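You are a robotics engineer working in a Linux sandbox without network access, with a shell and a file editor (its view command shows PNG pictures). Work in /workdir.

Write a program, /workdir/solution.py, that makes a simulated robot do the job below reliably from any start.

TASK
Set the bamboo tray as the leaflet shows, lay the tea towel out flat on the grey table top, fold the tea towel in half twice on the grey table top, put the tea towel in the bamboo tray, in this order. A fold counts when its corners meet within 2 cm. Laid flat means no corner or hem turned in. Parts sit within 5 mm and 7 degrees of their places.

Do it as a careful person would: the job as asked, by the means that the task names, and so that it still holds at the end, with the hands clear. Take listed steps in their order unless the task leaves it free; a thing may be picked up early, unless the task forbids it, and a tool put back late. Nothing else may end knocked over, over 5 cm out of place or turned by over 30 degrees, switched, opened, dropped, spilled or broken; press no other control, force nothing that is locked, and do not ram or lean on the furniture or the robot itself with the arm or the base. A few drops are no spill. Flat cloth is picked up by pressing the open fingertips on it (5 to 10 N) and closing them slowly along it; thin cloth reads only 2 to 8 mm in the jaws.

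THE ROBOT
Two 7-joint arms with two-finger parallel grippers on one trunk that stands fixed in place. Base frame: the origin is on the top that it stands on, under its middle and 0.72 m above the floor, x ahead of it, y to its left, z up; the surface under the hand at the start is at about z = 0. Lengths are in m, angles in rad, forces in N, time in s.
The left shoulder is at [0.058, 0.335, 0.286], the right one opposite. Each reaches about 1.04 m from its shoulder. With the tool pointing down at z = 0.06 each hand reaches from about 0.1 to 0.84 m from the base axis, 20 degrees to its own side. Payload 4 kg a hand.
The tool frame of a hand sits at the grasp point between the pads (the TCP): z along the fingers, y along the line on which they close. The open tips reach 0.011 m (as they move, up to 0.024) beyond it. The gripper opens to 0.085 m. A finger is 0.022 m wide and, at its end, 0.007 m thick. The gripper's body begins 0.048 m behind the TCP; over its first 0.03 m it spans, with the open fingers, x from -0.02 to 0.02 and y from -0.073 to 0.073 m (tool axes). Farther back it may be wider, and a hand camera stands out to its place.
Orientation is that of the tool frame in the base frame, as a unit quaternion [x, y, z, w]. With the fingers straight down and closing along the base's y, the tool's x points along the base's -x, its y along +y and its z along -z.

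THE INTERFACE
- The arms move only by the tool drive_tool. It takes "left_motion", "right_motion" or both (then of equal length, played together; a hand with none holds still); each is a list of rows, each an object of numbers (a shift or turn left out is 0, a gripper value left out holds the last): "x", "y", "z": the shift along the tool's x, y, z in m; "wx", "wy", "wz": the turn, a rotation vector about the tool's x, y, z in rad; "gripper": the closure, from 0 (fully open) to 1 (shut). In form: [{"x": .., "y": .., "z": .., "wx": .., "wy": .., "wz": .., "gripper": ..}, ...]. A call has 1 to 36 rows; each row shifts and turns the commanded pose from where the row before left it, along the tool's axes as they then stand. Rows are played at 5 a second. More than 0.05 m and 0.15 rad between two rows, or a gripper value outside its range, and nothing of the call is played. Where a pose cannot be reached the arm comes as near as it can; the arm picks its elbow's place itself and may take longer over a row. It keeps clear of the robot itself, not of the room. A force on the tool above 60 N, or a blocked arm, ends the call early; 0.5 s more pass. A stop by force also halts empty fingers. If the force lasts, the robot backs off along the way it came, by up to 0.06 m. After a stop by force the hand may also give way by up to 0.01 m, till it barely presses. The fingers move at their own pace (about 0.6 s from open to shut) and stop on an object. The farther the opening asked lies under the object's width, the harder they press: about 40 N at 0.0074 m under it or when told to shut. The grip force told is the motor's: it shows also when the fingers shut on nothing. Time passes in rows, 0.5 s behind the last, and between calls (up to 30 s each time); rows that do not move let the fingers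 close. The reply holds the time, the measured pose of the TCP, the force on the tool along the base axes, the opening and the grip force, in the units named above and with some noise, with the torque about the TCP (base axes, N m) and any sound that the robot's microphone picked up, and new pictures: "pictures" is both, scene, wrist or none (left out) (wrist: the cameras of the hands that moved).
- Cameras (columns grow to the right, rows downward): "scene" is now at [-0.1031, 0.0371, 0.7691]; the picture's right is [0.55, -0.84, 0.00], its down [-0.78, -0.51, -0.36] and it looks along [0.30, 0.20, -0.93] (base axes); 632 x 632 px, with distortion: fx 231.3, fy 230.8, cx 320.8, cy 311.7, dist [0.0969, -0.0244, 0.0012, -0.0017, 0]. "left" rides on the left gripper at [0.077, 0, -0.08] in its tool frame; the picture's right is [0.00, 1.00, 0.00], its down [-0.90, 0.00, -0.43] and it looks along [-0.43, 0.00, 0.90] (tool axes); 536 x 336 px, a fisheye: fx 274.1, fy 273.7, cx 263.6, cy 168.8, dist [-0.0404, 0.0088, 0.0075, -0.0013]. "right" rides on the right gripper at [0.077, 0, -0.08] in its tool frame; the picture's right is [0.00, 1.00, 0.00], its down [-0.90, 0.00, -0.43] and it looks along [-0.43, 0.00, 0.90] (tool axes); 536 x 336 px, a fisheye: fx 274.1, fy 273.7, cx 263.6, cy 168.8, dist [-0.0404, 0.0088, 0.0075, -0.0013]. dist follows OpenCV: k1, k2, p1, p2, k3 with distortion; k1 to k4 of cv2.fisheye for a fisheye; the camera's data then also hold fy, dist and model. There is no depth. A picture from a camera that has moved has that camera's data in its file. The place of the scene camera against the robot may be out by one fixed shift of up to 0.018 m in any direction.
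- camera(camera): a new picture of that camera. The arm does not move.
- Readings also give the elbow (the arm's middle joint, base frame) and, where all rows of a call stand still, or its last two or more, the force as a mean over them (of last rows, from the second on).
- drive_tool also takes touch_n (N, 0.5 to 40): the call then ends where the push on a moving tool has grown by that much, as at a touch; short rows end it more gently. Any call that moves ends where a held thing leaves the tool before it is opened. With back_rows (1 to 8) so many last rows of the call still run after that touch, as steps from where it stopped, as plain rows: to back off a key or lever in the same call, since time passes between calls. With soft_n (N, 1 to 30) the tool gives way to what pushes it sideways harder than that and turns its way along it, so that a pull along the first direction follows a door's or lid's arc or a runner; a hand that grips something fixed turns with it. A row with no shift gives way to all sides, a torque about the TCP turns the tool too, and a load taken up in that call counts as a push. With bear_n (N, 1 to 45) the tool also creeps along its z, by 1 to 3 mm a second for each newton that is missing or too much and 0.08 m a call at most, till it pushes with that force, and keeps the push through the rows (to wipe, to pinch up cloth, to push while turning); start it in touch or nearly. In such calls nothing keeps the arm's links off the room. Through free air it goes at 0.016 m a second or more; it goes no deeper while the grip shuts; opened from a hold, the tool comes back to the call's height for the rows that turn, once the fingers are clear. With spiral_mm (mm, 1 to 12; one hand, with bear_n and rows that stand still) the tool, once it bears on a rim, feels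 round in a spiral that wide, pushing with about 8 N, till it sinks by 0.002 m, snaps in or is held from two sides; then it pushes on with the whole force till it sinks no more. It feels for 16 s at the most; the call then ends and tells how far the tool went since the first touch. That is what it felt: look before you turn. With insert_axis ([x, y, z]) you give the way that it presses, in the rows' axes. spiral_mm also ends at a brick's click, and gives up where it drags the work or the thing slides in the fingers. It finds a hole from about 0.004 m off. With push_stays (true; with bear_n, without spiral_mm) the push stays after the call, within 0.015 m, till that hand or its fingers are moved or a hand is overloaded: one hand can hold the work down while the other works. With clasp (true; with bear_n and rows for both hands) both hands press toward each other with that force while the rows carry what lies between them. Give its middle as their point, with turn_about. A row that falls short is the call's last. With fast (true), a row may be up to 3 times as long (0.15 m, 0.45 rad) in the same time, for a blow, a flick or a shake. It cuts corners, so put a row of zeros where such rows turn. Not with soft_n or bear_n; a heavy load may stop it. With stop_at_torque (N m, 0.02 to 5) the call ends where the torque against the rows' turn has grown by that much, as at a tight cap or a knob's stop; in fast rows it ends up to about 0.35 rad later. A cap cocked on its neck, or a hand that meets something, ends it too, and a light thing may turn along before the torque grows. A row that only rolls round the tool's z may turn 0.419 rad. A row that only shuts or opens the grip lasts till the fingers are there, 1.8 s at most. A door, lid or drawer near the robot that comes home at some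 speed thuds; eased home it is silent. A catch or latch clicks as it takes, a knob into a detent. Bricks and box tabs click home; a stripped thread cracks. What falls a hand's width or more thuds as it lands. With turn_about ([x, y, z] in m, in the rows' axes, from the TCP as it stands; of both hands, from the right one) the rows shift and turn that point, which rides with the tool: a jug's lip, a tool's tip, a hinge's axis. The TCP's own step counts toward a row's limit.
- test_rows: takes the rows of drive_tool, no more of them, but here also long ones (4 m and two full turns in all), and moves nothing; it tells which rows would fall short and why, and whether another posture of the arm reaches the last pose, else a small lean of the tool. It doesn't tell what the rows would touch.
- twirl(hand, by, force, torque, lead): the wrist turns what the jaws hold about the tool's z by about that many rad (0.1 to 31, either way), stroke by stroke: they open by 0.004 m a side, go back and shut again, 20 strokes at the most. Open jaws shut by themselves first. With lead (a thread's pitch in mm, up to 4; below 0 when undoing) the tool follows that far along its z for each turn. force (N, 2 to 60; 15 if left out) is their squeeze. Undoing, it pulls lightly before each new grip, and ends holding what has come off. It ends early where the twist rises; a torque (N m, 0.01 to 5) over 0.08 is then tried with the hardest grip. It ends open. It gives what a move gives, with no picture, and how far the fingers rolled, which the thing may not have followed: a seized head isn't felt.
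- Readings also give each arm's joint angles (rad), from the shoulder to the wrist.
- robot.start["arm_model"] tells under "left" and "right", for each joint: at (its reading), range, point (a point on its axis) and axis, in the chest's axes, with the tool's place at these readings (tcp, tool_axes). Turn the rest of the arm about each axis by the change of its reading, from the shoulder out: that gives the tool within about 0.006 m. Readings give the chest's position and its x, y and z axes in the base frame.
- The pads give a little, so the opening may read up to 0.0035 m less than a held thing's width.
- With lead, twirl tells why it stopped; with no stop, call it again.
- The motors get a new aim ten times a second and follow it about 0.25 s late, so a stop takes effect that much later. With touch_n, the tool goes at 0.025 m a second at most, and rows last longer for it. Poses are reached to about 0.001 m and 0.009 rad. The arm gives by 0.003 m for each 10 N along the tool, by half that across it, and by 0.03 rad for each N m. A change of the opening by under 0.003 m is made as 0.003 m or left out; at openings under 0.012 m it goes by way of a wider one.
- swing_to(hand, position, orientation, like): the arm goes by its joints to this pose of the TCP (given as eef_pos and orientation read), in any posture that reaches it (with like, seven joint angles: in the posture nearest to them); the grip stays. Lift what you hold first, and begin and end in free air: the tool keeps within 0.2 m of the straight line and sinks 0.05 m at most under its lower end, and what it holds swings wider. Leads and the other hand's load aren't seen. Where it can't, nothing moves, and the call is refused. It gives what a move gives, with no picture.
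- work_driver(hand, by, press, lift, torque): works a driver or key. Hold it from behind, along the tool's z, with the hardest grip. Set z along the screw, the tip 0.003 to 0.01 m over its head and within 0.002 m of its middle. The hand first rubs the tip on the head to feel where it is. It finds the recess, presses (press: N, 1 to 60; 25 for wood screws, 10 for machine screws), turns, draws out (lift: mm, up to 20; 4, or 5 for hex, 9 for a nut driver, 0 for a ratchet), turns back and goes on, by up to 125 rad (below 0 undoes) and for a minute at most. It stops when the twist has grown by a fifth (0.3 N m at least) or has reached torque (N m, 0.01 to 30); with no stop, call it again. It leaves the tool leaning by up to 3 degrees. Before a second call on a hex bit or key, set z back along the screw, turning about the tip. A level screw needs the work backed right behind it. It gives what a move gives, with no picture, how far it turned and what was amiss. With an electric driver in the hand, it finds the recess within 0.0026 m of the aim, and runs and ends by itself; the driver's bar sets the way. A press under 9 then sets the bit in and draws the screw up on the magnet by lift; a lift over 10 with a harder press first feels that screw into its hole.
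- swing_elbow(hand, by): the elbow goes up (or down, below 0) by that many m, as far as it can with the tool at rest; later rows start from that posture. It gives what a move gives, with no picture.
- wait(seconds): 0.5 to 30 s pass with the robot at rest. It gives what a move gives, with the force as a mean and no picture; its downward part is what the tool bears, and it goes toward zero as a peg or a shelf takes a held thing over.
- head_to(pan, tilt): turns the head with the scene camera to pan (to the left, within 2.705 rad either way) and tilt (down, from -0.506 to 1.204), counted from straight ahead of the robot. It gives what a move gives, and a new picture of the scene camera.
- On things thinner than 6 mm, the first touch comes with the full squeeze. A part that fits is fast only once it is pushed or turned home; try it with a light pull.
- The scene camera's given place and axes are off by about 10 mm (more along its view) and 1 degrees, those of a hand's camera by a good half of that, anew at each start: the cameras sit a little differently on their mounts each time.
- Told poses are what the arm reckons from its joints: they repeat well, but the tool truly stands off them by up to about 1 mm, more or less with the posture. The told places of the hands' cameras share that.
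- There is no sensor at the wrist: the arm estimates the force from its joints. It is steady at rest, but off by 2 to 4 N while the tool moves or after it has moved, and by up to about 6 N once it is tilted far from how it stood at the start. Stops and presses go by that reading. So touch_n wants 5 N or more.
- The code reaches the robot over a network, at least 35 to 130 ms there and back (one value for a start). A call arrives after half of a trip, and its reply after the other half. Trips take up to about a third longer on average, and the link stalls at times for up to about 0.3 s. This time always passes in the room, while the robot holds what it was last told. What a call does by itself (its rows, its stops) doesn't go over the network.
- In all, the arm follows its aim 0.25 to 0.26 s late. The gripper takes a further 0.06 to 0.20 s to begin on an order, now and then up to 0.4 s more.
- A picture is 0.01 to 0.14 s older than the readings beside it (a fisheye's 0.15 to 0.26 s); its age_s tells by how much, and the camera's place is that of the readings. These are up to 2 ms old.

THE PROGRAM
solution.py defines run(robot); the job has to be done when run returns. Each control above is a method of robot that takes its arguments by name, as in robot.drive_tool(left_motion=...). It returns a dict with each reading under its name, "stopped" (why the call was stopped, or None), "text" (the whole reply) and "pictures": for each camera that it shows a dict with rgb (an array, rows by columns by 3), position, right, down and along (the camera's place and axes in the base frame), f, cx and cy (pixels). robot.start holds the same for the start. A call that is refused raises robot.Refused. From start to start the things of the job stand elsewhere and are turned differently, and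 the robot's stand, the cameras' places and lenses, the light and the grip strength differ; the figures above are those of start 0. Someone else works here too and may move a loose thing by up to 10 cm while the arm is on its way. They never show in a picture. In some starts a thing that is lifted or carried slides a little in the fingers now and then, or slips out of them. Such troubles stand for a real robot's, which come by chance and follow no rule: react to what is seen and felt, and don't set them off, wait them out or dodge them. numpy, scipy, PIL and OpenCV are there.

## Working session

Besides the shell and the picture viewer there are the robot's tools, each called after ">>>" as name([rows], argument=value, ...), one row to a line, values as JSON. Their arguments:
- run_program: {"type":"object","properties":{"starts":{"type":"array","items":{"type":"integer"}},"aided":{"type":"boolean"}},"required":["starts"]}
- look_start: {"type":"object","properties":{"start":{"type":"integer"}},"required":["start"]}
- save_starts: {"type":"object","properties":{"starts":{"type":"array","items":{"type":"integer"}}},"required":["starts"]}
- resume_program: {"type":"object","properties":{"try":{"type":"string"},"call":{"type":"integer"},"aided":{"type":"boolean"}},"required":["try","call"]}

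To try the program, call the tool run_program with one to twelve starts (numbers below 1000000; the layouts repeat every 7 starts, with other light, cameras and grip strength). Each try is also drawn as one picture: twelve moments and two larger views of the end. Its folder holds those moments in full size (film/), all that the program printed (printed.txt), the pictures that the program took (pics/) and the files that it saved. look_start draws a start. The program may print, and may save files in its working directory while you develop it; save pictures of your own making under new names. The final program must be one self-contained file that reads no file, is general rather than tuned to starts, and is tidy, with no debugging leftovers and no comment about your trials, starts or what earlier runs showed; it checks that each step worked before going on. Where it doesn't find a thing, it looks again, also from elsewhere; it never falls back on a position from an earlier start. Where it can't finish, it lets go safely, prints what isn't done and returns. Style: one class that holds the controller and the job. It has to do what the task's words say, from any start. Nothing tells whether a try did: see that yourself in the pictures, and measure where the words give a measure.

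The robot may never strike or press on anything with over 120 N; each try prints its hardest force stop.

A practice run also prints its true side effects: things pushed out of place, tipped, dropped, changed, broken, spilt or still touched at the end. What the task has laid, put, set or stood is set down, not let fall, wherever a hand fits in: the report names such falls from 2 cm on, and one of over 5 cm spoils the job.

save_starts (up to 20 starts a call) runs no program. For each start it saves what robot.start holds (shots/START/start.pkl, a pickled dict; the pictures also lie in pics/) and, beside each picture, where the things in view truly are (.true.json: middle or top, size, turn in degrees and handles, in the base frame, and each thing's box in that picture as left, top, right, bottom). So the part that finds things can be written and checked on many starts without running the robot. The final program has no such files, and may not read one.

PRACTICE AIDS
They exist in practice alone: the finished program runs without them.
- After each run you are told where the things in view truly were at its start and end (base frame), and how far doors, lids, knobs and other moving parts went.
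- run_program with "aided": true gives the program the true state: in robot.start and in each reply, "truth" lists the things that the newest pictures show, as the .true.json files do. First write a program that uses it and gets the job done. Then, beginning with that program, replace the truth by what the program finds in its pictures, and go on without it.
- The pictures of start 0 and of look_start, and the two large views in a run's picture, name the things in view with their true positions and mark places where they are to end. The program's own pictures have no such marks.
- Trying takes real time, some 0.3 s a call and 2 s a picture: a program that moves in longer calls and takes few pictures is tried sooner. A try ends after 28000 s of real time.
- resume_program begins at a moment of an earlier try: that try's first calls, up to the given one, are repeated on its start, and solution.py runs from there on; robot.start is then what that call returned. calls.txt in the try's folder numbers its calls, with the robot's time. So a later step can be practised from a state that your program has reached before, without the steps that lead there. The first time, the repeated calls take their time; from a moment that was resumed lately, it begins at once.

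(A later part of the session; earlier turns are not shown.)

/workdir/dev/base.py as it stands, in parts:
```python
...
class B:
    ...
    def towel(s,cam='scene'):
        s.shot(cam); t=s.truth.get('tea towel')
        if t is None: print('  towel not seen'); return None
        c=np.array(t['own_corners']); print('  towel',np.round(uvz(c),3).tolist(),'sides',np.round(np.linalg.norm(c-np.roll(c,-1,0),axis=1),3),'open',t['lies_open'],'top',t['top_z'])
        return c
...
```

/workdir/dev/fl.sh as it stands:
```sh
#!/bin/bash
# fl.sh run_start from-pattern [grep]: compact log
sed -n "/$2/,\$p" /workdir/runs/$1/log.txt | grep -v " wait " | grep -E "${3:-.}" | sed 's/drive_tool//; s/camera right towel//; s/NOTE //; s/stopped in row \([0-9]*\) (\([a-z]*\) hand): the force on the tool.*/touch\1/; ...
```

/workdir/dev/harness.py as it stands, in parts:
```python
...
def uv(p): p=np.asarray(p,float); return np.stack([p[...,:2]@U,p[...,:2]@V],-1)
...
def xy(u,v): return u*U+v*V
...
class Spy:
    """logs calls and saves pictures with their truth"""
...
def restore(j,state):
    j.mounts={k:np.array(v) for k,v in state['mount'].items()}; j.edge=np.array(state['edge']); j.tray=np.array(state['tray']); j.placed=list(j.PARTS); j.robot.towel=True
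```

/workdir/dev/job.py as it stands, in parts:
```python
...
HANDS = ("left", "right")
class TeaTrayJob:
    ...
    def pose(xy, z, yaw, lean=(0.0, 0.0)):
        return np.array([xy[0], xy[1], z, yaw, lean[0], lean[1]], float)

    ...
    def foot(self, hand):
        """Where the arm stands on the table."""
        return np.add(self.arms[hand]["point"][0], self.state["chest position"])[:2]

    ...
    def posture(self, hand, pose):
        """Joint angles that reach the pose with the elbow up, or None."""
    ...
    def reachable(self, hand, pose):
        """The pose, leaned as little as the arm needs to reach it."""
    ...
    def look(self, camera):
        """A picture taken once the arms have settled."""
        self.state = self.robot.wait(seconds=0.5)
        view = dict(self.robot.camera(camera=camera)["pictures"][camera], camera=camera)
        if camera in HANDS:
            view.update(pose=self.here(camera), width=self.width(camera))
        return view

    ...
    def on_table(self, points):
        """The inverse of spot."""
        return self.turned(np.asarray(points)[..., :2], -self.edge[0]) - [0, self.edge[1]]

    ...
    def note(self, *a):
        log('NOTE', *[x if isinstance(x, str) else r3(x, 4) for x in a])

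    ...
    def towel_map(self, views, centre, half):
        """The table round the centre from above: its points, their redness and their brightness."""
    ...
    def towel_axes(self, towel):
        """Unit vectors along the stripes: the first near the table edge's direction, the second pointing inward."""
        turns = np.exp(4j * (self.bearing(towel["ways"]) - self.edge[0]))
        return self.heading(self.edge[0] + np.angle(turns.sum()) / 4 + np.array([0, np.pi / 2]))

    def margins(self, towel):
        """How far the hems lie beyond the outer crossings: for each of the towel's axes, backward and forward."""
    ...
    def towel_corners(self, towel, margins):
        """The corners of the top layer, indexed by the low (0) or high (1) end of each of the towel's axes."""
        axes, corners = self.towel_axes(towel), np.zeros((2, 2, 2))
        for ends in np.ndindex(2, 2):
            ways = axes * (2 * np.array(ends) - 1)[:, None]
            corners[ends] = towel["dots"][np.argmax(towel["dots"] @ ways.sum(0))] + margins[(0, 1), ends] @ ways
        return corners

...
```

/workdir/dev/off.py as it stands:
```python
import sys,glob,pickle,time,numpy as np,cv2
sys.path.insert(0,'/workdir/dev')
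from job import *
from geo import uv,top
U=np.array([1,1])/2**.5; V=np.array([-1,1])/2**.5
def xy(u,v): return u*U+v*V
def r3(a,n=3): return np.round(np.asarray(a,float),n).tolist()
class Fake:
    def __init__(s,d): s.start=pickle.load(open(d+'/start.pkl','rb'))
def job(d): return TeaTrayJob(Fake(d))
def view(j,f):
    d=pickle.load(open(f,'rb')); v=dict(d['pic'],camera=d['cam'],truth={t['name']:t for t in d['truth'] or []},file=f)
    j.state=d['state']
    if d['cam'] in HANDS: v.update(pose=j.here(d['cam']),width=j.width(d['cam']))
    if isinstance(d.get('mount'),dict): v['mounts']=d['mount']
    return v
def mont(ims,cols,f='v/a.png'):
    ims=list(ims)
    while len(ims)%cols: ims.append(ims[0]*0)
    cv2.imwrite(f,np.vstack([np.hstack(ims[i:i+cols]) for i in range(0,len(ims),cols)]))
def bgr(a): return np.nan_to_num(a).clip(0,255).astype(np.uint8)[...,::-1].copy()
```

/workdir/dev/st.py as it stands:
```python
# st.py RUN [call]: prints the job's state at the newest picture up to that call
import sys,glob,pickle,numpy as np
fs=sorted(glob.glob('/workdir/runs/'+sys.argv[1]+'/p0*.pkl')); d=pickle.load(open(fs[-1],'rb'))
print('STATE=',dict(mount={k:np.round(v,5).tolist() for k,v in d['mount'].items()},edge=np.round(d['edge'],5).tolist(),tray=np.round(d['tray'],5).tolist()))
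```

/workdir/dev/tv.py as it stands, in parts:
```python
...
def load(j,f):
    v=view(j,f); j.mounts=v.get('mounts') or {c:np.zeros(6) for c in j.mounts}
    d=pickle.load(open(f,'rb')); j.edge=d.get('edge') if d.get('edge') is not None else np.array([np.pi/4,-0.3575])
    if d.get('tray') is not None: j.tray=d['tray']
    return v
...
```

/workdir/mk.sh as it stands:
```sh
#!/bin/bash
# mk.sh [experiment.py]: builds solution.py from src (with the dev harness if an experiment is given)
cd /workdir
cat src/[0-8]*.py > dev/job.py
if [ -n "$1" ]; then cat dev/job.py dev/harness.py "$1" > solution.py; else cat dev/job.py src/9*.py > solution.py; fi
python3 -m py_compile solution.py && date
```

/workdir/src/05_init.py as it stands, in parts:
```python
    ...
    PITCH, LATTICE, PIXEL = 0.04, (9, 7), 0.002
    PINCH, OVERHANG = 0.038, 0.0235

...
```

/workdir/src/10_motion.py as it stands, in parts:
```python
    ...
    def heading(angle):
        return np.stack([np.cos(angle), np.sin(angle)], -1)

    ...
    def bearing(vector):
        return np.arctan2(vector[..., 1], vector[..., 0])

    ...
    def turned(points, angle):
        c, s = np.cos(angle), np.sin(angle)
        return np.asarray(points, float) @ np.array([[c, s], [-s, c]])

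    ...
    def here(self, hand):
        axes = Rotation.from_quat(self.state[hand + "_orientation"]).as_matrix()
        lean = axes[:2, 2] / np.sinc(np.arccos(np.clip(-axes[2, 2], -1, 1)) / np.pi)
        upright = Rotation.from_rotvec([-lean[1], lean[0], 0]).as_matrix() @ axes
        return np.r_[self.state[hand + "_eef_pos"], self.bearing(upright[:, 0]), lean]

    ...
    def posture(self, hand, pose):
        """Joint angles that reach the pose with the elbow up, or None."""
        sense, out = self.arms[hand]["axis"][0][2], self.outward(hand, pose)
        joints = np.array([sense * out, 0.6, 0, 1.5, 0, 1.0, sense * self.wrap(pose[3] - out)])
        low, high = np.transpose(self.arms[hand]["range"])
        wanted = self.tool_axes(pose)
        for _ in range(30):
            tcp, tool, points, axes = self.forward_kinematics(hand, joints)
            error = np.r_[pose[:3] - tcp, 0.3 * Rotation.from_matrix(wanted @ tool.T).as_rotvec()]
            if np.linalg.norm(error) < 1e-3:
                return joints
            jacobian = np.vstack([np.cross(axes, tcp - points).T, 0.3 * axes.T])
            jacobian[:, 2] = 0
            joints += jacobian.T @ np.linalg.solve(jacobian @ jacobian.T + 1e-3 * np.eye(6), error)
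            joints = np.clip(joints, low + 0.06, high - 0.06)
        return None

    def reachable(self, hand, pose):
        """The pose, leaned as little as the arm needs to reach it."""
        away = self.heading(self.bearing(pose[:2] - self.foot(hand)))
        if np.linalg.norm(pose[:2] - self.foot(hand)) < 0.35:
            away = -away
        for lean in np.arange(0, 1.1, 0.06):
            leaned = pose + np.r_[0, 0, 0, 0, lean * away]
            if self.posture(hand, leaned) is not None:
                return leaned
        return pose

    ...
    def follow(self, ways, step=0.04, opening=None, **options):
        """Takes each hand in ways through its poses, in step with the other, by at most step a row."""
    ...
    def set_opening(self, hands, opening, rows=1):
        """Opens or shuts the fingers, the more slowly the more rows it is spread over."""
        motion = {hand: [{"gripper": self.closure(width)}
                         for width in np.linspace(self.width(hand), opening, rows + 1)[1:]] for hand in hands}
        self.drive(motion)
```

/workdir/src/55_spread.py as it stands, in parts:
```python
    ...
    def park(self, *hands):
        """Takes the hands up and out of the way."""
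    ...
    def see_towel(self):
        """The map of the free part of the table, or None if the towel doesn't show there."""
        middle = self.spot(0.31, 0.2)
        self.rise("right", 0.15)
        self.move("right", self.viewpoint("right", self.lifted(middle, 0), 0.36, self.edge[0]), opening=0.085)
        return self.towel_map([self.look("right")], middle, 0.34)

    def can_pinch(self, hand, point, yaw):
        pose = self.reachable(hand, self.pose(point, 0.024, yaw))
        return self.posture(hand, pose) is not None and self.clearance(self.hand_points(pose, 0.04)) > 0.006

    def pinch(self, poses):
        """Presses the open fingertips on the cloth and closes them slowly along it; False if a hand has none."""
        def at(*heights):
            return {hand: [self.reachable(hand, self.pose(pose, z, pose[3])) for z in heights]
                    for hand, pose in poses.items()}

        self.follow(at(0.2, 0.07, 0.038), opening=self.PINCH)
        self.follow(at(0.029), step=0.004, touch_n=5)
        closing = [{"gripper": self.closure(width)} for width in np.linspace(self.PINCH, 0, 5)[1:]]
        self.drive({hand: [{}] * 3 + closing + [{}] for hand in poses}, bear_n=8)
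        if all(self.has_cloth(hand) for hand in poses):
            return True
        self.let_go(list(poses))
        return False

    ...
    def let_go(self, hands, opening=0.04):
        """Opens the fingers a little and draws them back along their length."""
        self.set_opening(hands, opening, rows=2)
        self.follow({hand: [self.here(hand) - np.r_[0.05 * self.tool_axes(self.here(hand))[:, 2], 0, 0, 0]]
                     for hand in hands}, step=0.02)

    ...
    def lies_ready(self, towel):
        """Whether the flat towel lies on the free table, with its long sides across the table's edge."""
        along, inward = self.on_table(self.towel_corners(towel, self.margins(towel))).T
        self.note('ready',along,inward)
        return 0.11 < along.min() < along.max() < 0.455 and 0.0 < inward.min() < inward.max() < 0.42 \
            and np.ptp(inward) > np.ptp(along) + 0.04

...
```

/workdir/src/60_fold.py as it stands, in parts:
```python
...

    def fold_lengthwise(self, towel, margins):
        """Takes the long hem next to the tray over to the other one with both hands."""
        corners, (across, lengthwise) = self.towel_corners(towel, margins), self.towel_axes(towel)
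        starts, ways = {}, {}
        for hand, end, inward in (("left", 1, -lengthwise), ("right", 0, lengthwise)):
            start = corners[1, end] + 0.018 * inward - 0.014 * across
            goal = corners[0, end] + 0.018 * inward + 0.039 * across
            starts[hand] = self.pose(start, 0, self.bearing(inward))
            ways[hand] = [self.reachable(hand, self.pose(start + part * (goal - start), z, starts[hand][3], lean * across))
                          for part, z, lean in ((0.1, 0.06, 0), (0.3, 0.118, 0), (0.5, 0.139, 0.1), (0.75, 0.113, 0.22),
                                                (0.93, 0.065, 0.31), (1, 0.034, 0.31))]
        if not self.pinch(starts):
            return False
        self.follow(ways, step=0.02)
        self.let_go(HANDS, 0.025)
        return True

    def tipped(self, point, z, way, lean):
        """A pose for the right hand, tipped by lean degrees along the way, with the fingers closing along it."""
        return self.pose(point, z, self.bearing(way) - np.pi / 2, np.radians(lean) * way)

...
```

View /workdir/v/a.png

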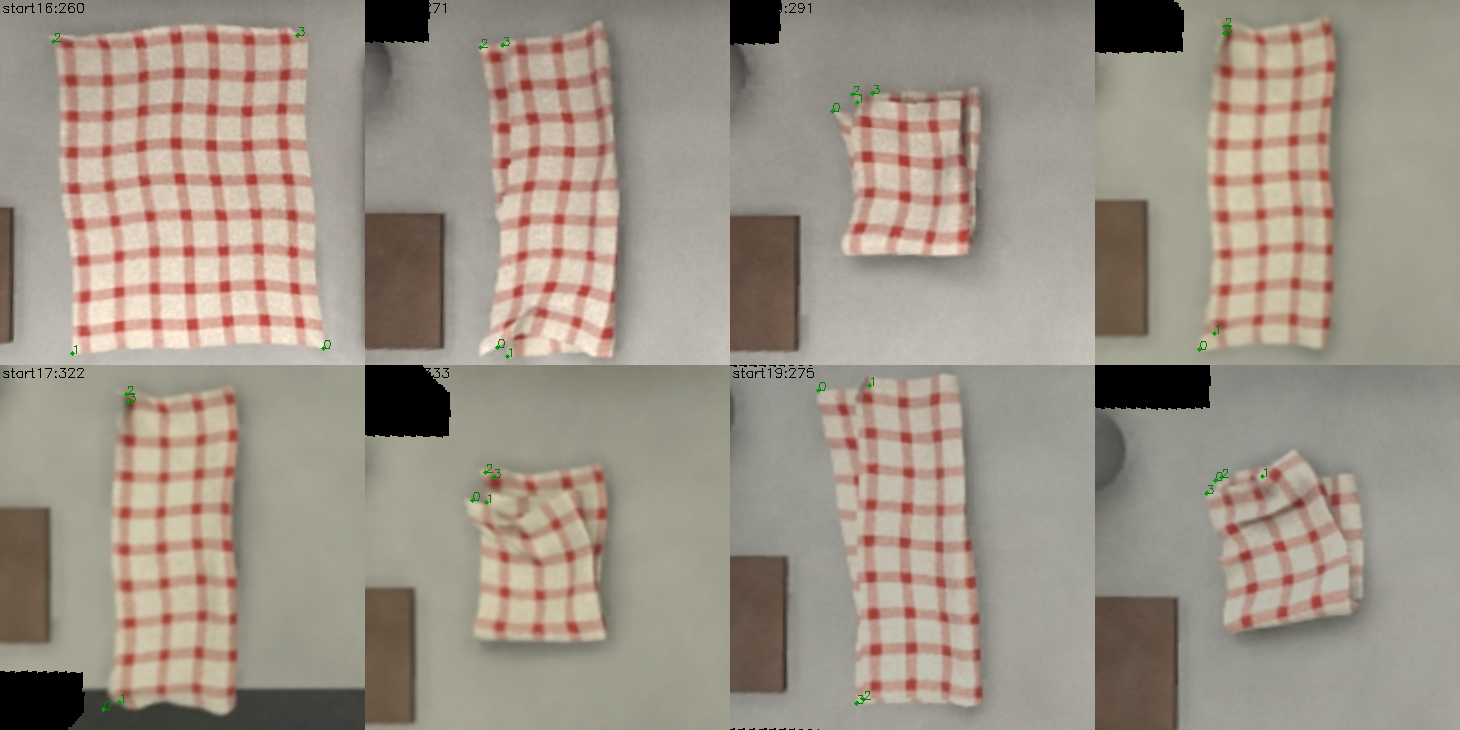

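```bash
cd /workdir && python3 - <<'E'
import sys; sys.path.insert(0,'/workdir/dev')
from tv import *
j=job('runs/035_start18'); j.edge=np.array([np.pi/4,-0.3575]); np.set_printoptions(precision=2,suppress=True,linewidth=200)
for u,v,y in [(.4229,.0237,-90),(.4315,.0189,-90),(.418,.0207,-90),(.4156,0,-90),(.2181,-.007,-60),(.2213,-.007,-90),(.202,-.13,-90),(.395,-.21,140),(.4248,-.012,180),(.43,.0177,-135),(.16,0,-90),(.42,-0.03,-90),(.28,-0.03,-90),(.28,-0.06,-90),(.955,.166,90)]:
    for z in (0.029,):
        p=j.reachable('left',j.pose(xy(u,v),z,np.radians(y+45))); print(u,v,y,round(np.linalg.norm(p[:2]-j.foot('left')),3),uv(p[4:]),j.posture('left',p))
E
dev/fl.sh 035_start14 "NOTE near timer" | head -24
```

```text
0.4229 0.0237 -90 0.223 [-0.08  0.09] [0.06 0.54 0.   2.46 0.   0.26 0.72]
0.4315 0.0189 -90 0.232 [-0.08  0.09] [0.04 0.54 0.   2.43 0.   0.28 0.74]
0.418 0.0207 -90 0.222 [-0.08  0.09] [0.08 0.54 0.   2.47 0.   0.26 0.7 ]
0.4156 0 -90 0.237 [-0.07  0.1 ] [0.15 0.55 0.   2.42 0.   0.3  0.64]
0.2181 -0.007 -60 0.206 [0.05 0.17] [ 1.06  0.55  0.    2.46  0.    0.31 -0.8 ]
0.2213 -0.007 -90 0.205 [0.05 0.17] [ 1.05  0.55  0.    2.46  0.    0.31 -0.27]
0.202 -0.13 -90 0.329 [0. 0.] [ 1.01  0.58  0.    2.24 -0.    0.32 -0.22]
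0.395 -0.21 140 0.418 [0. 0.] [ 0.49  0.68  0.    1.95 -0.    0.51  2.56]
0.4248 -0.012 180 0.252 [-0.04  0.05] [0.15 0.54 0.   2.43 0.   0.23 2.21]
0.43 0.0177 -135 0.232 [-0.08  0.09] [0.05 0.54 0.   2.43 0.   0.28 1.52]
0.16 0 -90 0.223 [0.06 0.1 ] [ 1.32  0.54  0.    2.46  0.    0.26 -0.54]
0.42 -0.03 -90 0.264 [0. 0.] [ 0.2   0.53  0.    2.45 -0.    0.16  0.58]
0.28 -0.03 -90 0.221 [-0.    0.12] [0.76 0.54 0.   2.47 0.   0.26 0.02]
0.28 -0.06 -90 0.251 [-0.    0.06] [0.76 0.54 0.   2.43 0.   0.23 0.02]
0.955 0.166 90 0.68 [0. 0.] [-0.75  1.16  0.    0.78 -0.    1.2  -1.61]
near timer [-.0004 .0002] .4394
162  t243/295  l[.302 -.1889 .1205] w.0464 F[-.6 -.2 .5] 
163  t246/297 {touch_n: 7} l[.3019 -.19 .0734] w.0464 F[-1.1 -1.3 .9] 
164  t248/299  l[.3019 -.1899 .0735] w.0216 F[-.8 -1.0 2.0] 
165  t248/300  l[.3014 -.1901 .1116] w.0221 F[-2.2 -.1 -1.0] 
166  t250/302  l[.4528 -.1671 .1115] w.0 F[1.4 .5 -.8] stopped in row 6 (left hand): the held thing left the tool; the commanded pose is now the measured one
168 camera left
well timer [.0 .0] .0
169  t253/306  l[.4522 -.1672 .1113] w.042 F[-.3 .3 -.3] 
170  t254/307  l[.4531 -.1672 .1386] w.042 F[.0 -.4 1.2] 
171  t256/309  l[.7309 -.0363 .1368] w.0852 F[-.3 -1.4 .0] 
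173 camera left
174  t259/313  l[.6373 -.1412 .2202] w.0852 F[-.8 .5 .7] 
176 camera left
near timer [.0047 -.0023] .0559
177  t262/316  l[.7457 -.0298 .1372] w.0852 F[-.3 -1.9 -.7] 
179 camera left
180  t266/319  l[.638 -.1394 .2191] w.0852 F[-.1 .3 .7] 
182 camera left
near timer [.0006 .0042] .1544
183  t268/322  l[.6377 -.1406 .2203] w.0852 F[-.7 -.2 .0] 
184  t271/325  l[.4615 -.1645 .2696] w.0852 F[-.1 .2 -.8] 
186 camera left
187  t275/329  l[.4566 -.1761 .2696] w.0852 F[.2 -.3 .7] 
```

```bash
cd /workdir && python3 - <<'E'
s=open('src/10_motion.py').read()
s=s.replace('''    def reachable(self, hand, pose):
        """The pose, leaned as little as the arm needs to reach it."""''','''    def reachable(self, hand, pose, level=False):
        """The pose, leaned as little as the arm needs to reach it; if level, both fingertips stay equally high."""''')
s=s.replace('''            away = -away
        for lean in np.arange(0, 1.1, 0.06):''','''            away = -away
        if level:
            away = self.heading(pose[3]) * np.sign(away @ self.heading(pose[3]))
        for lean in np.arange(0, 0.3 if level else 1.1, 0.04):''')
s=s.replace("joints = np.clip(joints, low + 0.06, high - 0.06)","joints = np.clip(joints, low + 0.03, high - 0.03)")
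open('src/10_motion.py','w').write(s)
s=open('src/55_spread.py').read()
s=s.replace("pose = self.reachable(hand, self.pose(point, 0.024, yaw))","pose = self.reachable(hand, self.pose(point, 0.024, yaw), level=True)")
s=s.replace("[self.reachable(hand, self.pose(pose, z, pose[3])) for z in heights]","[self.reachable(hand, self.pose(pose, z, pose[3]), level=z < 0.1) for z in heights]")
s=s.replace("self.follow(at(0.029), step=0.004, touch_n=5)","self.follow(at(0.027), step=0.004, touch_n=5)")
open('src/55_spread.py','w').write(s)
s=open('src/60_fold.py').read()
a=s.index('    def fold_lengthwise'); b=s.index('    def tipped')
s=s[:a]+'''    def drawn_along(self, towel, points, across):
        """Where these points of the flat towel are now that the pinches have drawn it toward the hands."""
        before, after = [], []
        for hand in HANDS:
            tcp = self.here(hand)[:2]
            close = self.towel_map([self.look(hand)], tcp, 0.16)
            for dot in [] if close is None else close["dots"]:
                old = towel["dots"][np.linalg.norm(dot - 0.012 * across - towel["dots"], axis=1).argmin()]
                if (tcp - dot) @ across > 0.03 and np.linalg.norm(dot - tcp) < 0.14:
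                    before.append(old)
                    after.append(dot)
        self.note('drawn',self.on_table(after)-self.on_table(before))
        middle = np.mean(before, 0)

        def moved(places, shift):
            return middle + shift[:2] + self.turned(places - middle, shift[2])

        fit = least_squares(lambda shift: (moved(before, shift) - after).ravel(), np.zeros(3), loss="cauchy", f_scale=0.002)
        return moved(points, fit.x)

    def fold_lengthwise(self, towel, margins):
        """Takes the long hem next to the tray over to the other one with both hands."""
        corners, (across, lengthwise) = self.towel_corners(towel, margins), self.towel_axes(towel)
        ends = {"left": (1, -lengthwise), "right": (0, lengthwise)}
        if not self.pinch({hand: self.pose(corners[1, end] + 0.018 * inward - self.INSET * across, 0, self.bearing(inward))
                           for hand, (end, inward) in ends.items()}):
            return False
        corners, ways = self.drawn_along(towel, corners, across), {}
        self.note('corners',self.on_table(corners))
        for hand, (end, inward) in ends.items():
            start, line = self.here(hand), corners[0, end] - corners[1, end]
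            way = line * (1 - 2 * (start[:2] - corners[1, end]) @ line / (line @ line))
            ways[hand] = [self.reachable(hand, self.pose(start[:2] + part * way, z, start[3], lean * across))
                          for part, z, lean in ((0.1, 0.06, 0), (0.3, 0.11, 0), (0.5, 0.13, 0.1), (0.75, 0.108, 0.22),
                                                (0.93, 0.062, 0.31), (1, 0.034, 0.31))]
        self.follow(ways, step=0.02)
        if self.DEBUG: self.look('left'); self.look('right')
        self.set_opening(HANDS, 0.025, rows=2)
        if self.DEBUG: self.look('left'); self.look('right')
        self.let_go(HANDS, 0.025)
        if self.DEBUG: self.look('left'); self.look('right')
        return True

'''+s[b:]
open('src/60_fold.py','w').write(s)
E
sed -i 's/    PINCH, OVERHANG = 0.038, 0.0235/    PINCH, INSET, OVERHANG = 0.038, 0.016, 0.0235\n    DEBUG = False/' src/05_init.py
(python3 dev/st.py 035_start16; cat <<'E'
def run(robot):
    r=Spy(robot); j=r.job=TeaTrayJob(r); restore(j,STATE); j.DEBUG=True
    t=j.see_towel(); m=j.margins(t); j.lies_ready(t); j.fold_lengthwise(t,m); j.park('left'); j.see_towel()
E
) > dev/e26.py; ./mk.sh dev/e26.py; sed -n 258,262p runs/035_start16/calls.txt | cut -c1-100
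```

```text
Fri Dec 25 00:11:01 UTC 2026
258 483.2 s drive_tool
259 484.2 s wait
260 484.3 s camera
261 489.7 s drive_tool
262 490.8 s drive_tool
```

>>> resume_program(try="035_start16", call=260, aided=true)

```text
start 16: the program ran to its end; ended at 527 s after 32 calls; force stops 0; side effects: none; picture: runs/036_start16/film.png
truly, at the start (base frame, m): brewing cup middle [0.408, 0.128, 0.037], turned 36.0 degrees; steel infuser middle [0.279, 0.033, 0.032], turned 36.0 degrees; china lid middle [0.4, 0.02, 0.021], turned 36.0 degrees; tasting bowl middle [0.328, -0.033, 0.027], turned 36.0 degrees; sample jar middle [0.467, 0.065, 0.032], turned 36.0 degrees; sand timer middle [0.341, 0.084, 0.042], turned 36.0 degrees; tea towel middle [0.589, 0.655, 0.017], its own corners [[0.648, 0.542, 0.001], [0.747, 0.611, 0.001], [0.558, 0.821, 0.001], [0.446, 0.727, 0.001]], 43% lying open; grey table top top [0.235, 0.288, 0.0], turned -135.0 degrees; bamboo tray top [0.589, 0.309, 0.006], turned 45.0 degrees; short parts board middle [0.367, 0.048, 0.003], turned 36.0 degrees; tasting leaflet middle [0.219, 0.565, 0.133], turned 40.0 degrees; bamboo tray middle [0.56, 0.338, 0.012], turned 45.0 degrees
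truly, at the end (base frame, m): brewing cup middle [0.413, 0.354, 0.037], turned 65.0 degrees; steel infuser middle [0.412, 0.354, 0.052], turned 85.0 degrees; china lid middle [0.413, 0.355, 0.086], turned 70.0 degrees; tasting bowl middle [0.469, 0.41, 0.027], turned 65.0 degrees; sample jar middle [0.517, 0.459, 0.032], turned 64.0 degrees; sand timer middle [0.555, 0.496, 0.042], turned 65.0 degrees; tea towel middle [0.271, 0.076, 0.003], its own corners [[0.347, -0.102, 0.012], [0.344, -0.096, 0.009], [0.103, 0.155, 0.013], [0.132, 0.159, 0.022]], 53% lying open; grey table top top [0.235, 0.288, 0.0], turned -135.0 degrees; bamboo tray top [0.589, 0.309, 0.006], turned 45.0 degrees; bamboo tray middle [0.56, 0.338, 0.012], turned 45.0 degrees; tasting leaflet middle [0.219, 0.565, 0.133], turned 40.0 degrees
```

```bash
cd /workdir && W=420 dev/fl.sh 036_start16 camera | sed 's/camera left towel//' | awk '!/^[0-9]+  \[\[/ || !seen[substr($0,4)]++'; cat > dev/raw.py <<'E'
# raw.py cols scale run n n ...: raw pictures
import sys,glob,pickle,cv2,numpy as np
cols,sc,R=int(sys.argv[1]),float(sys.argv[2]),sys.argv[3]; ims=[]
for n in sys.argv[4:]:
    if ':' in n: R,n=n.split(':')
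    f=glob.glob(f'/workdir/runs/{R}/p{int(n):04d}_*.pkl')[0]; d=pickle.load(open(f,'rb')); im=d['pic']['rgb'][...,::-1]
    if d['cam']=='scene': im=cv2.resize(im[175:385,190:525],(536,336),interpolation=cv2.INTER_CUBIC)
    im=cv2.resize(im,None,fx=sc,fy=sc,interpolation=cv2.INTER_AREA); cv2.putText(im,f.split('/')[-1][:-4],(4,14),0,0.5,(0,255,255),1); ims.append(im)
while len(ims)%cols: ims.append(ims[0]*0)
cv2.imwrite('/workdir/v/a.png',np.vstack([np.hstack(ims[i:i+cols]) for i in range(0,len(ims),cols)]))
E
python3 dev/raw.py 4 0.75 036_start16 $(ls runs/036_start16/p*left.pkl | sed 's/.*p0*\([0-9]*\)_.*/\1/') $(ls runs/036_start16/p*right.pkl | sed 's/.*p0*\([0-9]*\)_.*/\1/' | sed -n 2,5p)
```

```text
4  [[.43 -.335 .004] [.155 -.313 .008] [.16 .028 .014] [.436 .021 .003]] .99 .014
ready [[.1525 .4308] [.1592 .4386]] [[.0425 .028] [.3966 .3834]]
5  t492/9  l[.4224 .0053 .0378] w.0374 F[2.0 .7 -.4] r[.4154 -.3145 .0377] w.0385 F[.7 2.8 -1.4] 
6  t493/11 {touch_n: 5} l[.4221 .0049 .0268] w.0374 F[1.3 -.2 -.4] r[.4142 -.3142 .0273] w.0385 F[.6 .5 -.5] 
7  t500/39 {bear_n: 8} l[.4223 .0049 .0263] w.0024 F[1.8 1.0 7.6] r[.4154 -.3136 .0259] w.0028 F[-3.0 2.7 8.8] 
9  [[.416 -.334 .001] [.172 -.312 .007] [.181 .033 .014] [.423 .014 .001]] .95 .016
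11  [[.416 -.334 .001] [.172 -.312 .007] [.181 .033 .014] [.423 .014 .001]] .95 .016
drawn [[.0203 .003] [.0133 .0055] [.0211 .0033] [.0117 .0039] [.0178 .0065] [.0223 .0047] [.0144 .0046] [.0216 .0049] [.018 .0024] [.0203 .0019] [.0191 .0008] [.02 .0013] [.0186 .0005] [.0192 .0008] [.0168 -.0009] [.0145 -.0004] [.0141 -.0025]]
corners [[[.1714 .0438] [.1776 .3979]] [[.4498 .0297] [.457 .3851]]]
12  t507/64  l[.2106 .016 .0316] w.0024 F[3.4 -.3 .1] r[.2029 -.3017 .031] w.0028 F[-1.3 3.4 -.2] 
14  [[.211 -.322 .007] [.175 -.311 .009] [.18 .035 .013] [.22 .025 .008]] .52 .022
17  t511/76  l[.2104 .0161 .0315] w.0252 F[3.0 -1.3 .3] r[.2033 -.3017 .0308] w.0248 F[-.7 3.5 .1] 
19  [[.213 -.313 .034] [.175 -.311 .01] [.182 .037 .012] [.22 .012 .027]] .53 .034
21  [[.213 -.313 .035] [.175 -.311 .01] [.182 .037 .012] [.22 .012 .027]] .53 .035
22  t514/86  l[.2104 .0161 .0315] w.0252 F[3.0 -1.3 .3] r[.2033 -.3017 .0308] w.0248 F[-.8 3.6 .3] 
23  t515/89  l[.1938 .0132 .0786] w.0252 F[3.7 -.2 .4] r[.1877 -.3017 .0785] w.0248 F[-1.7 2.1 -.7] 
25  [[.173 -.317 .012] [.175 -.311 .009] [.182 .037 .013] [.206 .019 .022]] .53 .022
28  t522/96  l[.6814 -.0221 .329] w.0847 F[1.2 -.5 -.6] 
29  t523/97  r[.1874 -.3012 .1506] w.0248 F[-1.4 2.3 -1.3] 
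30  t526/100  r[.3496 -.1604 .3611] w.0851 F[.2 1.2 1.9] 
```

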